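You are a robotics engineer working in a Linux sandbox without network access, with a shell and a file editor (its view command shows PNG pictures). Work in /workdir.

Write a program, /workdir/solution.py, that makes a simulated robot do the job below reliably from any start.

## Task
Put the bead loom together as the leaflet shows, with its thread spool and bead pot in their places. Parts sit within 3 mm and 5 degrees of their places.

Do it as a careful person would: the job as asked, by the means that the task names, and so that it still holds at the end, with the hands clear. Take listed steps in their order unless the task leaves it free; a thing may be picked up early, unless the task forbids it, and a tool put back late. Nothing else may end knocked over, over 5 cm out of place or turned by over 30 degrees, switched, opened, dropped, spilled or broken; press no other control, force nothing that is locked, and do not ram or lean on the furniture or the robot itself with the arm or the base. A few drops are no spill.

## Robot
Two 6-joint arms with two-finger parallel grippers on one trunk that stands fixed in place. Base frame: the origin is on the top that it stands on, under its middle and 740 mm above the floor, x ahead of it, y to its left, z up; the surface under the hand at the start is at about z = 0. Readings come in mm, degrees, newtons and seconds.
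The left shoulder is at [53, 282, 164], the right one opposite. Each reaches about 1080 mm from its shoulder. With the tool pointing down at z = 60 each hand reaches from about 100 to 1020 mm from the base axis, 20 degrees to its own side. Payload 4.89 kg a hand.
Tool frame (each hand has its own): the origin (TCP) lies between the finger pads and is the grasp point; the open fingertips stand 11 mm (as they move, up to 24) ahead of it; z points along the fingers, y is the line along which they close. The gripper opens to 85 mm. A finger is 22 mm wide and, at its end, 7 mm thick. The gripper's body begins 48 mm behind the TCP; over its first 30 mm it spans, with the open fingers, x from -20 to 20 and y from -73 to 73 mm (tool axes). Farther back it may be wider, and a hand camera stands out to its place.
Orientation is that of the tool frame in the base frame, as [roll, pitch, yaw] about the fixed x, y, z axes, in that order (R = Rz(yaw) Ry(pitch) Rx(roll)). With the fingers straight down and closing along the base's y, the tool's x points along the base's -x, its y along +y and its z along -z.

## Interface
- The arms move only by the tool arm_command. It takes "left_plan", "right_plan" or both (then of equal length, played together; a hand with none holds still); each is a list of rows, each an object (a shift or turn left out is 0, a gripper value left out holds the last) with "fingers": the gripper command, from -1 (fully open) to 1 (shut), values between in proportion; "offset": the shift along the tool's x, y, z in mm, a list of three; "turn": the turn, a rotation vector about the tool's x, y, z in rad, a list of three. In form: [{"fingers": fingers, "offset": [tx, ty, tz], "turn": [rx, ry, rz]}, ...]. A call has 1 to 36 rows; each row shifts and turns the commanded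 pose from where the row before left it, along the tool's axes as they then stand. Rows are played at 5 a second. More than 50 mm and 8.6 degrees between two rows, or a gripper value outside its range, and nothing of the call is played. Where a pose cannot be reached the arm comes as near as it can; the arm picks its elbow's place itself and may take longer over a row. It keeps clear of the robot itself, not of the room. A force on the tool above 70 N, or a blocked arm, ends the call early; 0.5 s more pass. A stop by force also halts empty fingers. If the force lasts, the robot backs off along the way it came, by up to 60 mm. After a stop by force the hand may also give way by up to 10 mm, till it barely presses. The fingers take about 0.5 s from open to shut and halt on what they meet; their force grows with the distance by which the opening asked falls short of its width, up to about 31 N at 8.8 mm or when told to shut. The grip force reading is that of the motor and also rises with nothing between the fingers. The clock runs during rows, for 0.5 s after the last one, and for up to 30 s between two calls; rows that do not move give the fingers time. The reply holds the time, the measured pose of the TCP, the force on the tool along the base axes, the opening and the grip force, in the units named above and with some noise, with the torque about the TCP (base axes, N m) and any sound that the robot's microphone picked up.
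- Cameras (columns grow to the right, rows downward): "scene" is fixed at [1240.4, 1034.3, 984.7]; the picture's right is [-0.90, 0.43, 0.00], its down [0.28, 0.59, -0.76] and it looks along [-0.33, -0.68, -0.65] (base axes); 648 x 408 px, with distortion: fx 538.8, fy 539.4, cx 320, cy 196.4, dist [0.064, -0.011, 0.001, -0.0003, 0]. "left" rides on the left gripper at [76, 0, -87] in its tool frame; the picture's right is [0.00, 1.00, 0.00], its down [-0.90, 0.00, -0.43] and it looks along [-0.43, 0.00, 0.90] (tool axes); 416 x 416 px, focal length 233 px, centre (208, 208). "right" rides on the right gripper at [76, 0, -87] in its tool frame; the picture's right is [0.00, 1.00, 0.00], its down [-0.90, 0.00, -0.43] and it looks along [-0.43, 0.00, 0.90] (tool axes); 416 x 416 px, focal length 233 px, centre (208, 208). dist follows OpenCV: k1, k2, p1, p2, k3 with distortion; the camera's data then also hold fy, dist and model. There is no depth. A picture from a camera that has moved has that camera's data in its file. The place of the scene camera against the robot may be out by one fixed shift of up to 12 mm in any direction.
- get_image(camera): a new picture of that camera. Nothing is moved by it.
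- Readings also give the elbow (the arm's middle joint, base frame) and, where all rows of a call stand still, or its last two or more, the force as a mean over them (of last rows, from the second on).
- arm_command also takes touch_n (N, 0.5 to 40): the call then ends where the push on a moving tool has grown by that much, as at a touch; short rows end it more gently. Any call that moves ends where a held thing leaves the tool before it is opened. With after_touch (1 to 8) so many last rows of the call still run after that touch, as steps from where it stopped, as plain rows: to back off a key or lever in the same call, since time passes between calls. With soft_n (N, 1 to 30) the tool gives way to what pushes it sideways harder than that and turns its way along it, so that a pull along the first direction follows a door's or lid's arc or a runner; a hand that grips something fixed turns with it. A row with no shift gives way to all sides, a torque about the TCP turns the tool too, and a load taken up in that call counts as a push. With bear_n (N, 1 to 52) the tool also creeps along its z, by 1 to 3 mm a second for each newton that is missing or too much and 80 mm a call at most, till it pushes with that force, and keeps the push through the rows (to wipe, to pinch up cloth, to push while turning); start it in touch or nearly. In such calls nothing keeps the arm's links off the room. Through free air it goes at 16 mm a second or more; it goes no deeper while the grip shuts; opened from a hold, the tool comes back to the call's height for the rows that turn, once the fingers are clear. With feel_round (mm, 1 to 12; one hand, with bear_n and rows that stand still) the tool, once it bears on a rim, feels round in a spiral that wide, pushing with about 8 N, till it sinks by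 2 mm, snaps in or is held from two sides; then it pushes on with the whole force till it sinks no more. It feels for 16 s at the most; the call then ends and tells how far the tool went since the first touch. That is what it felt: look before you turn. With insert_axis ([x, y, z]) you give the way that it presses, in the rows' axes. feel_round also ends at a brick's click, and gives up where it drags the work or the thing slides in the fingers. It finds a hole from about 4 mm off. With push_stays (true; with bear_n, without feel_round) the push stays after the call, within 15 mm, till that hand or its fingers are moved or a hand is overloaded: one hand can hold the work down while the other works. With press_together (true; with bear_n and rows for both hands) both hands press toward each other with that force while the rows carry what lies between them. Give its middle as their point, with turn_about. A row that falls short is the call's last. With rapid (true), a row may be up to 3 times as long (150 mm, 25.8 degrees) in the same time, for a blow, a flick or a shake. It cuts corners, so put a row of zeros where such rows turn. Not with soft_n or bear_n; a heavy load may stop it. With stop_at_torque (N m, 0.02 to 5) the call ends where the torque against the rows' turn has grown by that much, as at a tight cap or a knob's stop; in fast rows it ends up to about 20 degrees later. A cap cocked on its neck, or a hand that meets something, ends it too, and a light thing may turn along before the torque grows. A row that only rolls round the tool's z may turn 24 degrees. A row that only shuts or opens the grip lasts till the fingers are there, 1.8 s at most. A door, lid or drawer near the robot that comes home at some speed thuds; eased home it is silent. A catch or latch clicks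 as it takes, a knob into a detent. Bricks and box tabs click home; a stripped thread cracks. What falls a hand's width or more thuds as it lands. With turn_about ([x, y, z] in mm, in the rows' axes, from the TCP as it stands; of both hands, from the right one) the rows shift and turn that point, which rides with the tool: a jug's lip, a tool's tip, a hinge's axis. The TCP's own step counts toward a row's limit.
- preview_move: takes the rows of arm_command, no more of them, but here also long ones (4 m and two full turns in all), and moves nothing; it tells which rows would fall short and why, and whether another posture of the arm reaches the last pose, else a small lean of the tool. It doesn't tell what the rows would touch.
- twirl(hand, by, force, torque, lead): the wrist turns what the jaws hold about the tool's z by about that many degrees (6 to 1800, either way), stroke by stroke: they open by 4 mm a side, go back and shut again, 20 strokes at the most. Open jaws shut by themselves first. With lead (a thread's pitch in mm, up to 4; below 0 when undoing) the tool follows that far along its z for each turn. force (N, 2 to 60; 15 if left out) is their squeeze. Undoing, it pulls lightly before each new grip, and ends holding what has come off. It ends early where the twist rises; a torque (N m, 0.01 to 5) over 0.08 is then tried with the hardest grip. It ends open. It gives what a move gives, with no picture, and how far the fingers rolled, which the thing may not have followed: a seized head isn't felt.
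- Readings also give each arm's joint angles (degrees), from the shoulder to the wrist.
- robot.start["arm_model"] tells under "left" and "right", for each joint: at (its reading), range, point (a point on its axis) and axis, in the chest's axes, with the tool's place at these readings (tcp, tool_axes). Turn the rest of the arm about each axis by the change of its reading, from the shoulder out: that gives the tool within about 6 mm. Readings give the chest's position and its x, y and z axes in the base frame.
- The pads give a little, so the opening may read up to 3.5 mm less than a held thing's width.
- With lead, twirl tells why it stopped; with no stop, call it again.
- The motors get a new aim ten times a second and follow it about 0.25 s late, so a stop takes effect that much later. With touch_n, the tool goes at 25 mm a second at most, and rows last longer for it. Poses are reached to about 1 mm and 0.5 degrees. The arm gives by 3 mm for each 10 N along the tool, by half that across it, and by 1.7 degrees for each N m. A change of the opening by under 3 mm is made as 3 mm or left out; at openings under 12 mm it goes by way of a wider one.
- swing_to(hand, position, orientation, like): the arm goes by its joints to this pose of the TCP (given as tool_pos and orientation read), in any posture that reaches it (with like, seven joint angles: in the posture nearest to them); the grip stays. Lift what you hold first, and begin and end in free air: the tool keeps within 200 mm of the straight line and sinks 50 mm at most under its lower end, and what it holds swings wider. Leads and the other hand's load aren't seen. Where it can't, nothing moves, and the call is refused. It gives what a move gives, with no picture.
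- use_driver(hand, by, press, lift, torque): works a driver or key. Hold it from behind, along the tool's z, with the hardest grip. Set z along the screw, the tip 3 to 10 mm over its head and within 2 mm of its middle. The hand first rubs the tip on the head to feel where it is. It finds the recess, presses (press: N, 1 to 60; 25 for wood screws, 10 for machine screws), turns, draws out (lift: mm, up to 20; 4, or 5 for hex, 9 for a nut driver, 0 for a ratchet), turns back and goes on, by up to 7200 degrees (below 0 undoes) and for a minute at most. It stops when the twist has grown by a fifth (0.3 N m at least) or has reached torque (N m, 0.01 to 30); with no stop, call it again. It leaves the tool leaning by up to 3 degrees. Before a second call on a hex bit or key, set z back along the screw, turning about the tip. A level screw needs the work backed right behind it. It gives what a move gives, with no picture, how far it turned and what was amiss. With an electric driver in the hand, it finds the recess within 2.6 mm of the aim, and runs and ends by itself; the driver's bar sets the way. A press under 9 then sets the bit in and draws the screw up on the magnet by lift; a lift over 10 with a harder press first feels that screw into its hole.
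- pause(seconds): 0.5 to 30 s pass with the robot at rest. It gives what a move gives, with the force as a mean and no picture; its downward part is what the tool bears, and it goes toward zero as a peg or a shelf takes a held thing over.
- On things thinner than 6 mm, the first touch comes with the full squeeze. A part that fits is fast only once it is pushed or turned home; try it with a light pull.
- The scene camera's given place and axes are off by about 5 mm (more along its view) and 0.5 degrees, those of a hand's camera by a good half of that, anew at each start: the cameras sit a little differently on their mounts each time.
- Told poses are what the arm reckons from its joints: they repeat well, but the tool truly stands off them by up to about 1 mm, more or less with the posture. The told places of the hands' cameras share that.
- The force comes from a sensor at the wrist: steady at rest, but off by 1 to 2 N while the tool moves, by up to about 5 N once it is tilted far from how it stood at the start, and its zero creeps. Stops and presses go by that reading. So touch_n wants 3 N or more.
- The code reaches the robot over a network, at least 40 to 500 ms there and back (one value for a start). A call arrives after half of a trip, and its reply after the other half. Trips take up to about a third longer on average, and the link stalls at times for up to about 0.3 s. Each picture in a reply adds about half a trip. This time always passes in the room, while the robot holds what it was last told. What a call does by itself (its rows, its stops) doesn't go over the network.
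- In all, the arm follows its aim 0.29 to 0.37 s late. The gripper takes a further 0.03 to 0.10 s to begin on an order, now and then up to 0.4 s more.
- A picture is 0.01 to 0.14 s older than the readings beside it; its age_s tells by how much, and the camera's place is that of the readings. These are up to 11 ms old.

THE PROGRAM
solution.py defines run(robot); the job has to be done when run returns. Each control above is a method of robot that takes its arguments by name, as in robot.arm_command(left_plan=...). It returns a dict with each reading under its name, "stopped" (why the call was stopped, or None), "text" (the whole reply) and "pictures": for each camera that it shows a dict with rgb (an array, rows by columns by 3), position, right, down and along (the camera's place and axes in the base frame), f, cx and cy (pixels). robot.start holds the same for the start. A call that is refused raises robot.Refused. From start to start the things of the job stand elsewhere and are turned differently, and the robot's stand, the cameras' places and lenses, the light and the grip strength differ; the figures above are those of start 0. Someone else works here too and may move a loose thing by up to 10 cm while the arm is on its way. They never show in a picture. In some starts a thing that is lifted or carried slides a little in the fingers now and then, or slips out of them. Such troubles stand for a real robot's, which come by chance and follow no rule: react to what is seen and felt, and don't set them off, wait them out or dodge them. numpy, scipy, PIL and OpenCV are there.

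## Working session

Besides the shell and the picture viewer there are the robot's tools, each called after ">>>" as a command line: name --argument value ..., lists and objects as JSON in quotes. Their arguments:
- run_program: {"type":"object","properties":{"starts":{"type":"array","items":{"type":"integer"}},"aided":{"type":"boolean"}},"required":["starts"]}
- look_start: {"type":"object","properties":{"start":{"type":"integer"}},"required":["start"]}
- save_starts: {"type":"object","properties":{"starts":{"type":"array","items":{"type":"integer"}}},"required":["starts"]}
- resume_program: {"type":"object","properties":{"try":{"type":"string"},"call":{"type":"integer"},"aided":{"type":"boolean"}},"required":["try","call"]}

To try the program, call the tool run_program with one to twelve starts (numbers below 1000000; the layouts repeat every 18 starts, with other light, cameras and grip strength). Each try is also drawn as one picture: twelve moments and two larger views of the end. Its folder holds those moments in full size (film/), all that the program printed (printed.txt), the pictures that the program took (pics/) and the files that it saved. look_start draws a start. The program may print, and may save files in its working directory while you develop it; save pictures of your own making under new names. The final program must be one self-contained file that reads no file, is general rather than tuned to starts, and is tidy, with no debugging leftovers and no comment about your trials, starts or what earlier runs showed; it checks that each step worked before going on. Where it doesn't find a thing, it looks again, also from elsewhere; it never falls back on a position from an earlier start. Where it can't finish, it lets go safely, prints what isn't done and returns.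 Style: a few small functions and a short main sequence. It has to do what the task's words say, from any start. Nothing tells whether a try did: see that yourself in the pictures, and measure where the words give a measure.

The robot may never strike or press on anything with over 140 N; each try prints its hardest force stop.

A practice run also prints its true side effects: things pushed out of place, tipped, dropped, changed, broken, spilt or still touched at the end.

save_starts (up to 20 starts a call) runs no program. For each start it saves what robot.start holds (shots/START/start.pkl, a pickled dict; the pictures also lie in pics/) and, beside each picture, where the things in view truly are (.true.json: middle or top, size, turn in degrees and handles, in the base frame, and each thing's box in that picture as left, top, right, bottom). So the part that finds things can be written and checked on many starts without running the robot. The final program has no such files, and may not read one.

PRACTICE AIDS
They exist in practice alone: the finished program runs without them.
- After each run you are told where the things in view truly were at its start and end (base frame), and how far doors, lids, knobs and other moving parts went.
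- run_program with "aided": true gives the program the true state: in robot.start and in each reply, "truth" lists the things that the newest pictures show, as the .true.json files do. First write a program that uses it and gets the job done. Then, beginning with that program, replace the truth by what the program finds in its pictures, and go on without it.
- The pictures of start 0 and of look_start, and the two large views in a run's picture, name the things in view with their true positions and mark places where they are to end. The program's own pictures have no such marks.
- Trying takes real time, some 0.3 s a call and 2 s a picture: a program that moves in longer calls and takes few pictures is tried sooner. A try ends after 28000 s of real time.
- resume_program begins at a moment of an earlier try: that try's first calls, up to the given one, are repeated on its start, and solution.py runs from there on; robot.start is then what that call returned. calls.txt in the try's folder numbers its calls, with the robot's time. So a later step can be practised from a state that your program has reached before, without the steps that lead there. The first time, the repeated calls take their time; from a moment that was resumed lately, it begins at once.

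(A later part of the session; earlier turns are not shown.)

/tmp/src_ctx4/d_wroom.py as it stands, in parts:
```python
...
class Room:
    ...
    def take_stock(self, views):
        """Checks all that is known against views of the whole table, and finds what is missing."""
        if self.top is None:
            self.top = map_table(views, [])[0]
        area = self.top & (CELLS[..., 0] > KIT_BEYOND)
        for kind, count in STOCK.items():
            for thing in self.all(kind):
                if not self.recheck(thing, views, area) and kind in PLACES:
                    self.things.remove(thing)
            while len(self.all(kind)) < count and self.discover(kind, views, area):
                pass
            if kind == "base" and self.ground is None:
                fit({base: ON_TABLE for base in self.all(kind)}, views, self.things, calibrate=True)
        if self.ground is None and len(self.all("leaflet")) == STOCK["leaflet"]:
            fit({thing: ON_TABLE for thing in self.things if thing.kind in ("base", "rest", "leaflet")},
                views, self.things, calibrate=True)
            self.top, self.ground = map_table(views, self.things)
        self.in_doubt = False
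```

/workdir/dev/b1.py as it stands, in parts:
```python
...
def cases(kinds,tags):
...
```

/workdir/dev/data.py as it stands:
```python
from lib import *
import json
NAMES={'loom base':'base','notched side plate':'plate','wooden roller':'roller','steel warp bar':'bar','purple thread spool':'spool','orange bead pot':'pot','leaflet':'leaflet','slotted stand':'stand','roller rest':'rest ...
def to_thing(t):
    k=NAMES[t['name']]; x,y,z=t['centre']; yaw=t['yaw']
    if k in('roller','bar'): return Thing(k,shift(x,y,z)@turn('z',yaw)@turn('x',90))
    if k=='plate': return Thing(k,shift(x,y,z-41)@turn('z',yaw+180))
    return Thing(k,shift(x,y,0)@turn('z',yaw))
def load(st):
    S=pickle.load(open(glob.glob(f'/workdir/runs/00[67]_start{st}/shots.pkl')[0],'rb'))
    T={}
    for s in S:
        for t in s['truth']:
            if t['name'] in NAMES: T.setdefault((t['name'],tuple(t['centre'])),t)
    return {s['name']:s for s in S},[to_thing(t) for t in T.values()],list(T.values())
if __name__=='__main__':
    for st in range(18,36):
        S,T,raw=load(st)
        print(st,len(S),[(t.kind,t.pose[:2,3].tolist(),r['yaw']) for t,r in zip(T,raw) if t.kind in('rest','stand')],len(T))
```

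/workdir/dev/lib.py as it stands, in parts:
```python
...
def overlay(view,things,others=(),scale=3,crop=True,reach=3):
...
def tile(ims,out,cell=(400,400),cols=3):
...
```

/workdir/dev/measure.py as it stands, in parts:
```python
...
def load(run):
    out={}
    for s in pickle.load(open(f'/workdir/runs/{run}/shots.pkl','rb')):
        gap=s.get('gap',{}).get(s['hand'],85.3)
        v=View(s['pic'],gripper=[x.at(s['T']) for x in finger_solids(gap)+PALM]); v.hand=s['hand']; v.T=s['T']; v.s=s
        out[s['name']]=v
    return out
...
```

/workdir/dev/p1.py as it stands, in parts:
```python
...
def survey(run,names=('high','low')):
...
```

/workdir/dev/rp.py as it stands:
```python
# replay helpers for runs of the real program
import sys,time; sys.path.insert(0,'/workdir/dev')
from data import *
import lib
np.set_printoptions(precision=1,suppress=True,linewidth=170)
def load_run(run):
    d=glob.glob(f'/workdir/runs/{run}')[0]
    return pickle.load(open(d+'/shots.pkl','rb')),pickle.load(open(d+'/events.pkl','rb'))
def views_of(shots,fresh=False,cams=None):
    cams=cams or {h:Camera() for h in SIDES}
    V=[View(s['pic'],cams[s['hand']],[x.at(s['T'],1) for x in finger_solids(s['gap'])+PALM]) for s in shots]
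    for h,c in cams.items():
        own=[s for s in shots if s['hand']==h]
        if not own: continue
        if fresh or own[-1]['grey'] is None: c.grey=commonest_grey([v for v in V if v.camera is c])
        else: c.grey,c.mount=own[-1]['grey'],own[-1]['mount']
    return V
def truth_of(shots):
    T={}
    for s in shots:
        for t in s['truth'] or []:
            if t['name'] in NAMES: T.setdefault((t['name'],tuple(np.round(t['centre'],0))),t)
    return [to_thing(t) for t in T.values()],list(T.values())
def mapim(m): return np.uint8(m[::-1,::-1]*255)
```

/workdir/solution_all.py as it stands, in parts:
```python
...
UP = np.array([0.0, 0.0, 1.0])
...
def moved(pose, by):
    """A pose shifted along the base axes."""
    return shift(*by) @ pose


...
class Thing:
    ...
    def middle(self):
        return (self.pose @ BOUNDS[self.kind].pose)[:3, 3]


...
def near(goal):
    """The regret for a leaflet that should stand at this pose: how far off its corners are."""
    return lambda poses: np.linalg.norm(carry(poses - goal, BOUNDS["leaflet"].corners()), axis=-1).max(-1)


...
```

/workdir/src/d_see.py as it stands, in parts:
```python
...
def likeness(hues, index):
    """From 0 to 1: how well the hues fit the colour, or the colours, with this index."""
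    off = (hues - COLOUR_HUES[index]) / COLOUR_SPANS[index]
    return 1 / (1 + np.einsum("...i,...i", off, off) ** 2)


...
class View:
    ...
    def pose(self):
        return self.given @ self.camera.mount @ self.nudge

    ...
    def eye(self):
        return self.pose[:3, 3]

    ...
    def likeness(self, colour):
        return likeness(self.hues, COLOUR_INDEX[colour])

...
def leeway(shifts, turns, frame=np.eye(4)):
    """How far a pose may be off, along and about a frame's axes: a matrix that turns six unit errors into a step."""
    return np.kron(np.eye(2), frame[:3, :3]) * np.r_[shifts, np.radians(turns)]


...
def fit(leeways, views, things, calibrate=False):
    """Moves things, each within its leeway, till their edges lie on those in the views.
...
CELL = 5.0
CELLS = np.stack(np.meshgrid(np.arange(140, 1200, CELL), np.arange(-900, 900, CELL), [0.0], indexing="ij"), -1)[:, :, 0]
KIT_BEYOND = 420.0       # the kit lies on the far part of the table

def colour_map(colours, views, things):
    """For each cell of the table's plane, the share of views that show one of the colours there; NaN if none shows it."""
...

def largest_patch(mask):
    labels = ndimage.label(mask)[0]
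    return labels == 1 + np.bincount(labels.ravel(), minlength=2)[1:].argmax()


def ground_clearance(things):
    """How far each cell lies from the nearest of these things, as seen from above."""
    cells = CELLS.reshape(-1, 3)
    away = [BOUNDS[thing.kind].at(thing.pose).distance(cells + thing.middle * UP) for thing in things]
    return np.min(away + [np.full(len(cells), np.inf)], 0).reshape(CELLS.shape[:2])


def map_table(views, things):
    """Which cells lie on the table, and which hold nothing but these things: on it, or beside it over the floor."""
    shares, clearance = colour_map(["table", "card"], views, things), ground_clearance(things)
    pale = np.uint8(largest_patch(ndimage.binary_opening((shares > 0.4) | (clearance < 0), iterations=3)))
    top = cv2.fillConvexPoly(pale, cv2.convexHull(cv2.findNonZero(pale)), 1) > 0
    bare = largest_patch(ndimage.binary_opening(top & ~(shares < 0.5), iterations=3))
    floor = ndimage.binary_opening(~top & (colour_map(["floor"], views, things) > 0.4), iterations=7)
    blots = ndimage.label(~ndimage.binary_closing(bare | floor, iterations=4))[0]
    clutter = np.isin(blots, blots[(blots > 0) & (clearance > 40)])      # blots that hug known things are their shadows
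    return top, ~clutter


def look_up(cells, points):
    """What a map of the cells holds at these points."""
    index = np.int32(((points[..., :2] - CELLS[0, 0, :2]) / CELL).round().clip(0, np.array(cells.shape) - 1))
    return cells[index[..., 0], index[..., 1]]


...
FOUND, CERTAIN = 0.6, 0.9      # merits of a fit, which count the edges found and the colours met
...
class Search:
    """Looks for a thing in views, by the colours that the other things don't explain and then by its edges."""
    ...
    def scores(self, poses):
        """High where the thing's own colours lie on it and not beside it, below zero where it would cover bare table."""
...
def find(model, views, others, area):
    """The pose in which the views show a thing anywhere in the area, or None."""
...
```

View /workdir/v/a.png

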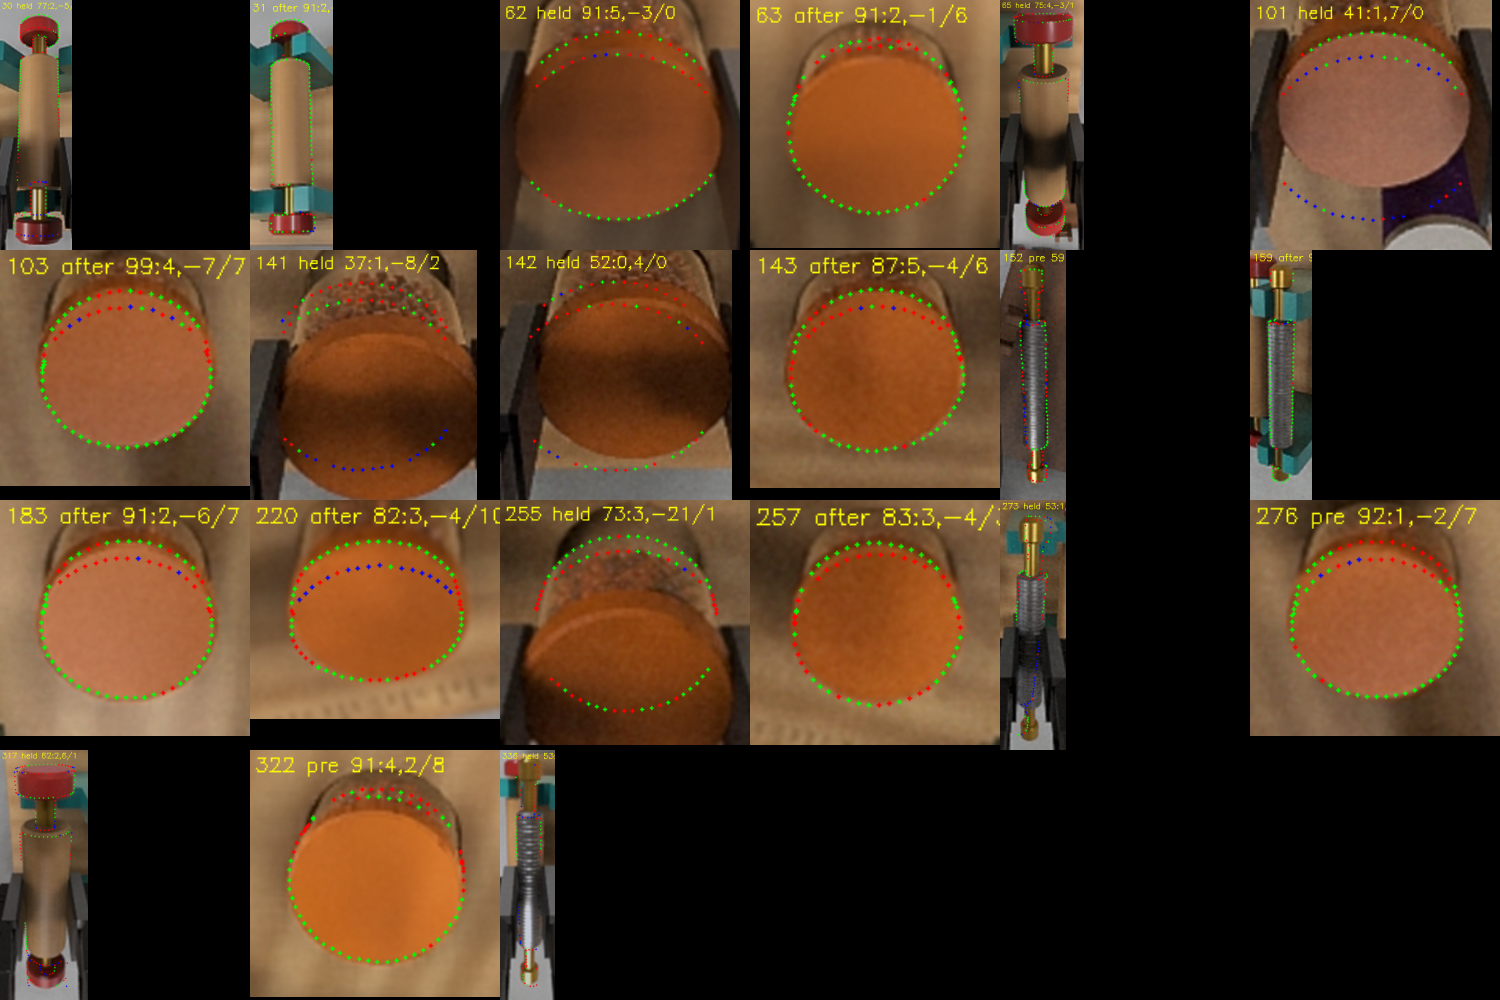

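View /workdir/v/b.png

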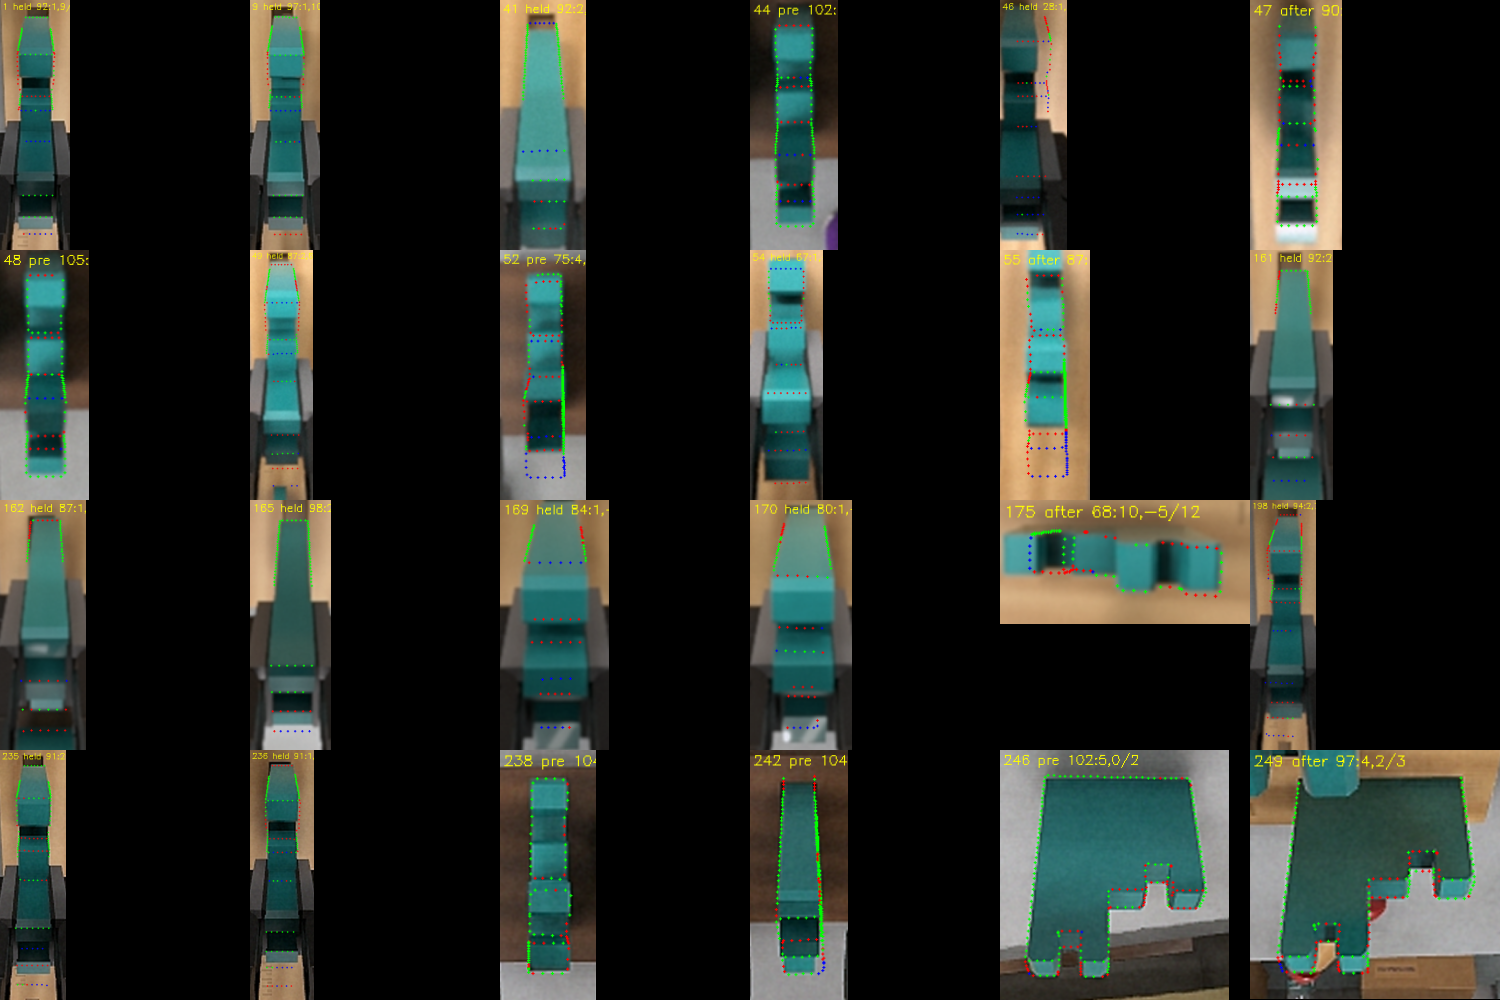

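```bash
cd /workdir; cat > dev/b2.py <<'E'
import sys; sys.path.insert(0,'/workdir/dev')
from b1 import *
D=np.arange(-16,17,2.); out=[]
for n,s,v,t,O in cases(sys.argv[1].split(','),['held']):
    if s['gap']<3: continue
    rng=np.random.default_rng(n); se=Search(t,[v],O); r=[]
    sp=leeway((0,1.2,0),(0.4,0.8,0.4),s['T']); sp[:,2]=np.r_[1*UP,0,0,0]
    for d in D:
        m=Thing(t.kind,moved(t.pose,d*UP)); sh=fit({m:sp},[v],O)[m]
        r.append((sh,se.scores(m.pose[None])[0],m.middle[2]-t.middle[2],se.scores(moved(t.pose,d*UP)[None])[0]))
    out.append((n,t.kind,np.array(r)))
pickle.dump(out,open('/tmp/b2_%s.pkl'%sys.argv[2],'wb'))
E
export OMP_NUM_THREADS=1; time (python3 dev/b2.py plate a & python3 dev/b2.py pot,spool,roller,bar b; wait); cat > /tmp/an.py <<'E'
import pickle,numpy as np
np.set_printoptions(precision=2,suppress=True,linewidth=170)
O=pickle.load(open('/tmp/b2_a.pkl','rb'))+pickle.load(open('/tmp/b2_b.pkl','rb'))
for k in('plate','pot','spool','roller','bar'):
    R=[r for n,kk,r in O if kk==k]
    print(k,'edge',np.median([r[:,0] for r in R],0)[::2],'col',np.median([r[:,3] for r in R],0)[::2])
    for w in(0,.5,1.5,4,100):
        e=np.array([r[(r[:,0]+w*r[:,1]).argmax(),2] for r in R]); print('   ',w,'bias %.1f'%np.median(e),np.percentile(abs(e),[50,80,90,100]),(abs(e)>4).sum(),len(e))
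E
python3 /tmp/an.py
```

```text
plate edge [0.44 0.5  0.61 0.75 0.83 0.75 0.72 0.63 0.59] col [0.19 0.18 0.18 0.18 0.19 0.16 0.15 0.16 0.15]
    0 bias -0.1 [ 1.09  3.61 10.55 13.98] 13 65
    0.5 bias -0.1 [ 1.04  2.25  8.8  14.07] 10 65
    1.5 bias -0.2 [ 1.09  2.6   9.84 14.07] 10 65
    4 bias -0.3 [ 1.45  4.21  9.92 14.15] 14 65
    100 bias -2.4 [ 8.22 14.   15.16 16.23] 42 65
pot edge [0.34 0.31 0.33 0.41 0.73 0.62 0.38 0.32 0.14] col [0.08 0.08 0.08 0.09 0.11 0.1  0.09 0.09 0.07]
    0 bias 1.5 [1.67 3.29 3.96 4.29] 2 23
    0.5 bias 1.5 [1.67 3.29 3.96 4.29] 2 23
    1.5 bias 1.5 [1.69 3.29 3.96 4.29] 2 23
    4 bias 1.5 [1.67 2.77 3.96 4.29] 2 23
    100 bias -0.3 [ 5.35 13.09 14.47 15.33] 16 23
spool edge [0.19 0.18 0.27 0.88 0.88 0.88 0.19 0.08 0.08] col [0.09 0.09 0.11 0.13 0.16 0.16 0.13 0.05 0.03]
    0 bias -0.3 [1.2  1.74 1.89 2.08] 0 16
    0.5 bias -0.0 [1.07 1.41 1.79 2.09] 0 16
    1.5 bias 0.0 [0.9  1.17 1.3  2.09] 0 16
    4 bias 0.2 [0.86 1.17 1.3  2.09] 0 16
    100 bias -0.6 [1.08 1.51 2.16 5.73] 1 16
roller edge [0.25 0.27 0.35 0.67 0.67 0.53 0.36 0.27 0.25] col [0.1  0.11 0.14 0.2  0.23 0.18 0.12 0.09 0.09]
    0 bias -1.1 [1.48 2.19 3.06 5.28] 1 26
    0.5 bias -1.2 [1.5  2.22 3.08 5.28] 1 26
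    1.5 bias -0.8 [1.39 2.02 2.74 3.85] 0 26
    4 bias -0.8 [1.5  2.22 2.88 4.74] 1 26
    100 bias -1.2 [2.28 3.82 5.   8.78] 5 26
bar edge [0.26 0.34 0.37 0.65 0.73 0.6  0.44 0.35 0.25] col [0.1  0.13 0.15 0.19 0.21 0.16 0.13 0.11 0.07]
    0 bias -1.4 [1.63 2.39 2.65 5.39] 2 30
    0.5 bias -1.3 [1.63 2.58 2.83 4.13] 1 30
    1.5 bias -0.5 [1.47 2.58 2.83 4.13] 1 30
    4 bias -0.7 [1.26 2.6  3.14 4.13] 1 30
    100 bias 0.2 [2.12 3.2  4.   5.25] 3 30
real	0m35.508s
user	1m6.077s
sys	0m0.286s
```

```bash
cd /workdir; grep -A5 "393 AUDIT before grip" runs/013_start67/log.txt | cut -c1-250; grep -B3 -A3 "624 height" runs/013_start67/log.txt | cut -c1-250;  grep -h "feel_round" runs/013_*/log.txt | sed 's/insert_axis[^}]*//' | cut -c1-230; grep -h "touch_n" runs/013_*/log.txt | grep -c stopped
```

```text
 393 AUDIT before grip pot:-0.8,-1.8,-0.5/0.0 MISSING ['leaflet']
 393 left 472.3 2 {} [902.3  44.7  80.5] 56.6 [0.3, -0.7, -0.3] 
 394 left 475.6 13 {'touch_n': 4} [919.2  47.3  50.5] 56.6 [0.3, -0.5, -0.1] 
 394 SETBACK the fingers met something on their way to the pot
 395 left 477.0 2 {} [919.5  46.4  50.3] 68.2 [0.3, -0.5, 0.0] 
 396 left 479.5 9 {} [899.5  45.4  89.8] 68.2 [0.4, 0.1, -0.8] 
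 616 left 745.5 8 {} [879.9 -85.2  67.8] 39.8 [0.5, -1.0, -0.5] 
 618 left 748.2 17 {'touch_n': 4} [881.1 -86.4  69.4] 39.8 [0.4, -1.2, -0.4] stopped in row 10 (left hand): the force on the tool changed by as much as was asked; the commanded pose now l
 624 left 754.7 2 {'bear_n': 10, 'feel_round': 4, 'insert_axis': [-0.3189593092980699, 0.009924826181817822, 0.9477164432663173]} [884.4 -90.3  81.9] 39.8 [0.4, -1.2, -0.6] stopped in row 2 (left hand): the arm was blocked (forearm on something outsi
 624 height 33.944624273398134
 625 left 756.8 7 {} [885.  -91.6  73.2] 39.8 [0.5, -0.7, 0.2] 
 626 left 758.7 6 {'touch_n': 4} [878.6 -87.8  75.3] 39.8 [0.7, -0.9, -0.3] 
 627 shot 104
 113 right 128.8 2 {'bear_n': 10, 'feel_round': 4, '} [758.2 -24.3  76.6] 12.0 [-0.4, -0.6, 1.3] stopped in row 2 (right hand): it sank and bears again, or is held from two sides; the commanded pose is now t
 181 right 232.9 2 {'bear_n': 10, 'feel_round': 4, '} [761.2 166.2  75.5] 12.0 [-1.2, -8.5, 7.5] 
 303 right 411.4 2 {'bear_n': 10, 'feel_round': 4, '} [836.2 180.9  64.3] 60.1 [-0.4, 1.9, 0.0] stopped in row 2 (right hand): it sank and bears again, or is held from two sides; the commanded pose is now t
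1245 left 2037.3 2 {'bear_n': 10, 'feel_round': 4, '} [805.1 103.5  54.6] 40.0 [-1.9, -1.5, -0.2] stopped in row 2 (left hand): it sank and bears again, or is held from two sides; the commanded pose is now th
1266 left 2062.5 2 {'bear_n': 10, 'feel_round': 6, '} [803.9 103.2  51.9] 39.5 [-3.5, 0.3, 0.7] stopped in row 2 (left hand): it sank and bears again, or is held from two sides; the commanded pose is now th
 267 right 290.5 2 {'bear_n': 10, 'feel_round': 4, '} [ 762.5 -137.8   77.2] 12.1 [-0.1, -0.6, 1.2] stopped in row 2 (right hand): it sank and bears again, or is held from two sides; the commanded pose is now t
 384 right 453.2 2 {'bear_n': 10, 'feel_round': 4, '} [811.  -87.3  55.2] 30.4 [-1.8, 2.1, 8.2] 
 624 left 754.7 2 {'bear_n': 10, 'feel_round': 4, '} [884.4 -90.3  81.9] 39.8 [0.4, -1.2, -0.6] stopped in row 2 (left hand): the arm was blocked (forearm on something outside); the commanded pose is now th
 643 left 776.0 2 {'bear_n': 10, 'feel_round': 6, '} [880.4 -83.7  62.8] 39.8 [1.1, -0.5, -0.9] stopped in row 2 (left hand): it sank and bears again, or is held from two sides; the commanded pose is now th
 659 left 794.5 2 {'bear_n': 10, 'feel_round': 8, '} [878.6 -83.3  59.3] 39.8 [-1.0, -0.6, -1.4] stopped in row 2 (left hand): it sank and bears again, or is held from two sides; the commanded pose is now th
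 780 left 969.5 2 {'bear_n': 10, 'feel_round': 4, '} [881.  -85.6  46. ] 39.8 [0.6, -0.6, 0.2] stopped in row 2 (left hand): it sank and bears again, or is held from two sides; the commanded pose is now th
 808 left 1010.0 2 {'bear_n': 10, 'feel_round': 4, '} [720.2 -89.5  83.3] 21.4 [0.6, 0.8, 1.2] stopped in row 2 (left hand): it sank and bears again, or is held from two sides; the commanded pose is now th
 914 right 1184.2 2 {'bear_n': 10, 'feel_round': 4, '} [876.3 -87.1  51.3] 40.2 [-5.0, 7.4, 7.7] 
37
```

```bash
cd /workdir; cat > dev/sv.py <<'E'
# stored surveys: (name, views, true things)
import sys; sys.path.insert(0,'/workdir/dev')
from rp import *
import p1
def first_surveys():
    for d in sorted(glob.glob('/workdir/runs/01[2-9]_*')):
        run=d.split('/')[-1]
        if run[2]=='2':
            S,cams,V,T=p1.survey(run); yield run,V,T
        else:
            S,E=load_run(run); yield run,views_of(S[:14],True),truth_of(S[:14])[0]
def later_surveys(run,step=1):
    S,E=load_run(run); ks=[i for i,e in enumerate(E) if e['tag']=='survey']
    for i in ks[1::step]:
        e=E[i]; sh=S[e['shot']-14:e['shot']]
        yield i,views_of(sh),truth_of(sh),[Thing(*t) for t in sh[0]['things']]
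E
python3 - <<'E'
import sys; sys.path.insert(0,'dev')
from sv import *
ims=[]; D={}
for run,V,T in first_surveys():
    sh=colour_map(["table","card"],V,[])
    votes=np.nan_to_num(sh-0.5)
    sums=ndimage.uniform_filter1d(votes,int(1210/CELL),axis=1,mode='constant').cumsum(0)
    far,mid=np.unravel_index(sums.argmax(),sums.shape)
    cy=[t.pose[1,3] for t in T if t.kind=='leaflet' and t.pose[1,3]>0]
    print(run,len(V),CELLS[far,mid,:2],CELLS[far,mid,1]-cy[0])
    a=colour_map(["table"],V,T)
    im=cv2.cvtColor(mapim(np.nan_to_num(a,nan=.5)),8); im[np.isnan(a)[::-1,::-1]]=(128,0,0)
    H,W=a.shape
    cv2.rectangle(im,(W-1-mid-121,H-1-far),(W-1-mid+121,H),(0,0,255))
    ims.append(im)
tile(ims,'v/a.png',(720,424),2)
E
```

```text
012_start41 12 [1055.   65.] -220.0
012_start42 12 [1055.  -90.] -225.0
012_start58 12 [1060.   15.] -220.0
012_start61 12 [1055.  -80.] -215.0
012_start62 12 [1055.   65.] -220.0
012_start63 12 [1055.   10.] -225.0
012_start64 12 [1055.  -40.] -225.0
012_start65 12 [1055.  -90.] -225.0
013_start66 14 [1055.   65.] -220.0
013_start67 14 [1055.   10.] -225.0
```

View /workdir/v/a.png

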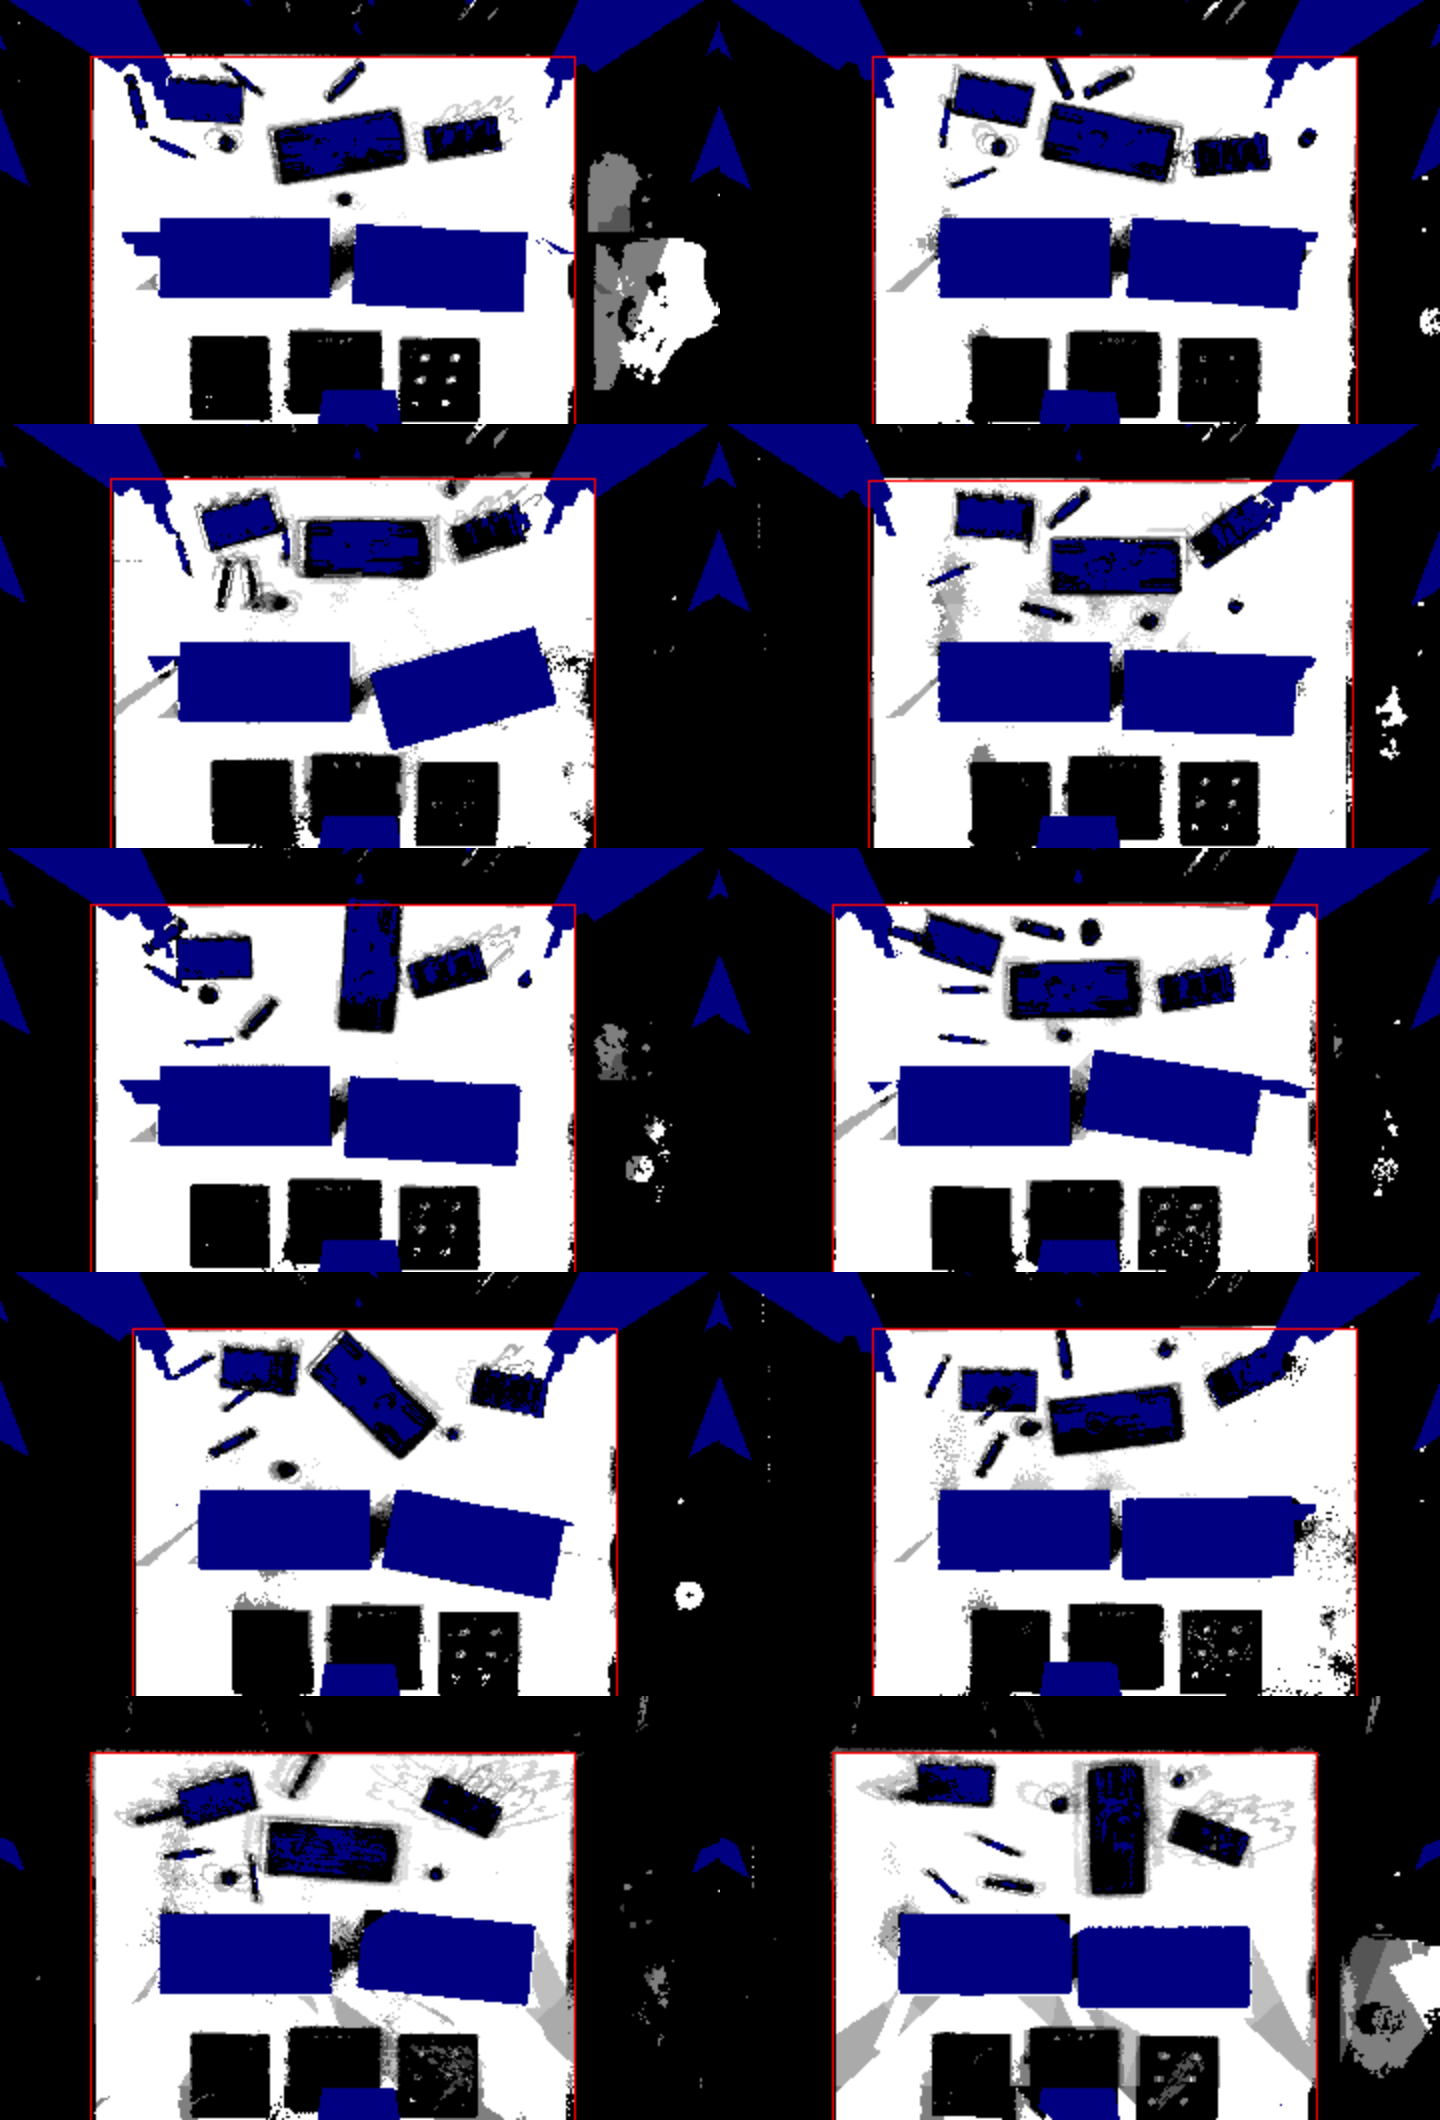

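```bash
cd /workdir; python3 - <<'E'
p='src/d_see.py'; s=open(p).read()
a=s.index('def largest_patch'); b=s.index('def ground_clearance')
s=s[:a]+'''def table_top(views):
    """Which cells lie on the table: the palest stretch of its width, out to where that ends."""
    paleness = np.nan_to_num(colour_map(["table", "card"], views, []) - 0.5)
    sums = ndimage.uniform_filter1d(paleness, int(TABLE_WIDTH / CELL), axis=1, mode="constant").cumsum(0)
    far, middle, _ = CELLS.reshape(-1, 3)[sums.argmax()]
    return (CELLS[..., 0] <= far + CELL) & (np.abs(CELLS[..., 1] - middle) < TABLE_WIDTH / 2)


'''+s[b:]
a=s.index('def map_table'); b=s.index('def look_up')
s=s[:a]+'''def open_ground(views, things, top):
    """Which cells hold nothing but these things: on the table, or beside it over the floor."""
    plain = np.where(top, ~(colour_map(["table"], views, things) < 0.4), colour_map(["floor"], views, things) > 0.4)
    clearance = ground_clearance(things)
    blots = ndimage.label(ndimage.binary_opening(~plain & (clearance > 15), np.ones((7, 7))))[0]
    return ~np.isin(blots, blots[(blots > 0) & (clearance > 50)])      # blots that hug known things are their shadows


'''+s[b:]
s=s.replace('KIT_BEYOND = 420.0       # the kit lies on the far part of the table','TABLE_WIDTH = 1210.0\nKIT_BEYOND = 420.0       # the kit lies on the far part of the table')
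open(p,'w').write(s)
p='src/d_wroom.py'; s=open(p).read()
s=s.replace('map_table(views, [])[0]','table_top(views)').replace('self.top, self.ground = map_table(views, self.things)','self.ground = open_ground(views, self.things, self.top)')
open(p,'w').write(s)
E
cat > dev/l1.py <<'E'
import sys; sys.path.insert(0,'/workdir/dev')
from sv import *
M=[]; lib.note=lambda *a: M.append(a) if a[0]=='    fit' else None
_f=Search.fitted; F=[]
def fitted(self,pose,spread):
    r=_f(self,pose,spread); F.append(r); return r
Search.fitted=fitted
def test(name,V,T,top):
    L=[t for t in T if t.kind=='leaflet']; base=[t for t in T if t.kind=='base']; out=[]; known=list(base)
    for i in range(2):
        F.clear(); pose=find(Thing('leaflet',np.eye(4)),V,known,top&(CELLS[...,0]>330))
        e=[min(lib.near(l.pose)(p) for l in L) for m,p in F]
        good=max([m for (m,p),x in zip(F,e) if x<20],default=0); bad=max([(m,x) for (m,p),x in zip(F,e) if x>=20],default=(0,0))
        out.append('%.2f/%.2f(%.0f)%s'%(good,*bad,'!!'*int(good<bad[0] or good<FOUND)))
        if pose is not None: known.append(Thing('leaflet',pose))
    print(name,*out,flush=True)
if sys.argv[1]=='first':
    for run,V,T in first_surveys(): test(run,V,T,table_top(V))
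else:
    for run in sys.argv[1:]:
        for i,V,(T,raw),B in later_surveys(run,3): test((run,i),V,T,table_top(V))
E
export OMP_NUM_THREADS=1; time (python3 dev/l1.py first > /tmp/o1 & python3 dev/l1.py 013_start66 013_start67 > /tmp/o2; wait); cat /tmp/o1 /tmp/o2
```

```text
012_start41 0.87/0.66(463) 0.80/0.68(463)
012_start42 0.70/0.61(466) 0.76/0.64(466)
012_start58 0.90/0.60(465) 0.63/0.44(464)
012_start61 0.88/0.73(463) 0.88/0.78(464)
012_start62 0.85/0.70(464) 0.67/0.46(463)
012_start63 0.90/0.78(466) 0.87/0.80(466)
012_start64 0.86/0.69(465) 0.83/0.76(465)
012_start65 0.86/0.73(465) 0.00/0.62(83)!!
013_start66 0.84/0.62(466) 0.76/0.58(464)
013_start67 0.80/0.58(27) 0.74/0.58(449)
('013_start66', 38) 0.78/0.68(26) 0.53/0.71(30)!!
('013_start66', 62) 0.78/0.60(30) 0.79/0.55(448)
('013_start66', 65) 0.75/0.60(365) 0.60/0.71(448)!!
('013_start66', 68) 0.91/0.59(99) 0.87/0.70(448)
('013_start66', 71) 0.78/0.60(31) 0.64/0.67(449)!!
('013_start66', 80) 0.80/0.63(446) 0.85/0.65(88)
('013_start66', 83) 0.85/0.62(448) 0.82/0.69(448)
('013_start66', 86) 0.83/0.63(29) 0.65/0.62(448)
('013_start67', 1) 0.82/0.61(452) 0.81/0.65(452)
('013_start67', 25) 0.79/0.57(449) 0.76/0.63(97)
('013_start67', 50) 0.00/0.53(20)!! 0.00/0.59(23)!!
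('013_start67', 69) 0.90/0.63(52) 0.00/0.63(172)!!
('013_start67', 72) 0.92/0.63(30) 0.00/0.67(84)!!
('013_start67', 75) 0.91/0.64(27) 0.00/0.62(113)!!
('013_start67', 83) 0.00/0.44(33)!! 0.00/0.45(33)!!
('013_start67', 86) 0.90/0.67(50) 0.86/0.69(32)
('013_start67', 90) 0.82/0.66(465) 0.87/0.71(61)
('013_start67', 97) 0.90/0.75(30) 0.68/0.65(38)
('013_start67', 100) 0.87/0.72(32) 0.00/0.56(58)!!
('013_start67', 104) 0.87/0.58(63) 0.69/0.55(24)
real	2m19.981s
user	3m31.478s
sys	0m5.992s
```

```bash
cd /workdir; python3 - <<'E'
import sys; sys.path.insert(0,'dev')
from sv import *
ims=[]
for run,V,T in first_surveys():
    if run[-2:] in('65','63','66'):
        for k in ((0,3,6,8) if run[-2:]!='66' else (0,3,7,11)):
            v=V[k]; ims.append(overlay(v,[t for t in T if t.kind=='leaflet'],T,1,False))
            ims.append(np.uint8(np.dstack([v.bare,v.likeness('card')*.6,v.likeness('table')*.5])*255))
tile(ims,'v/a.png',(330,330),6)
E
```

```text
(no output)
```

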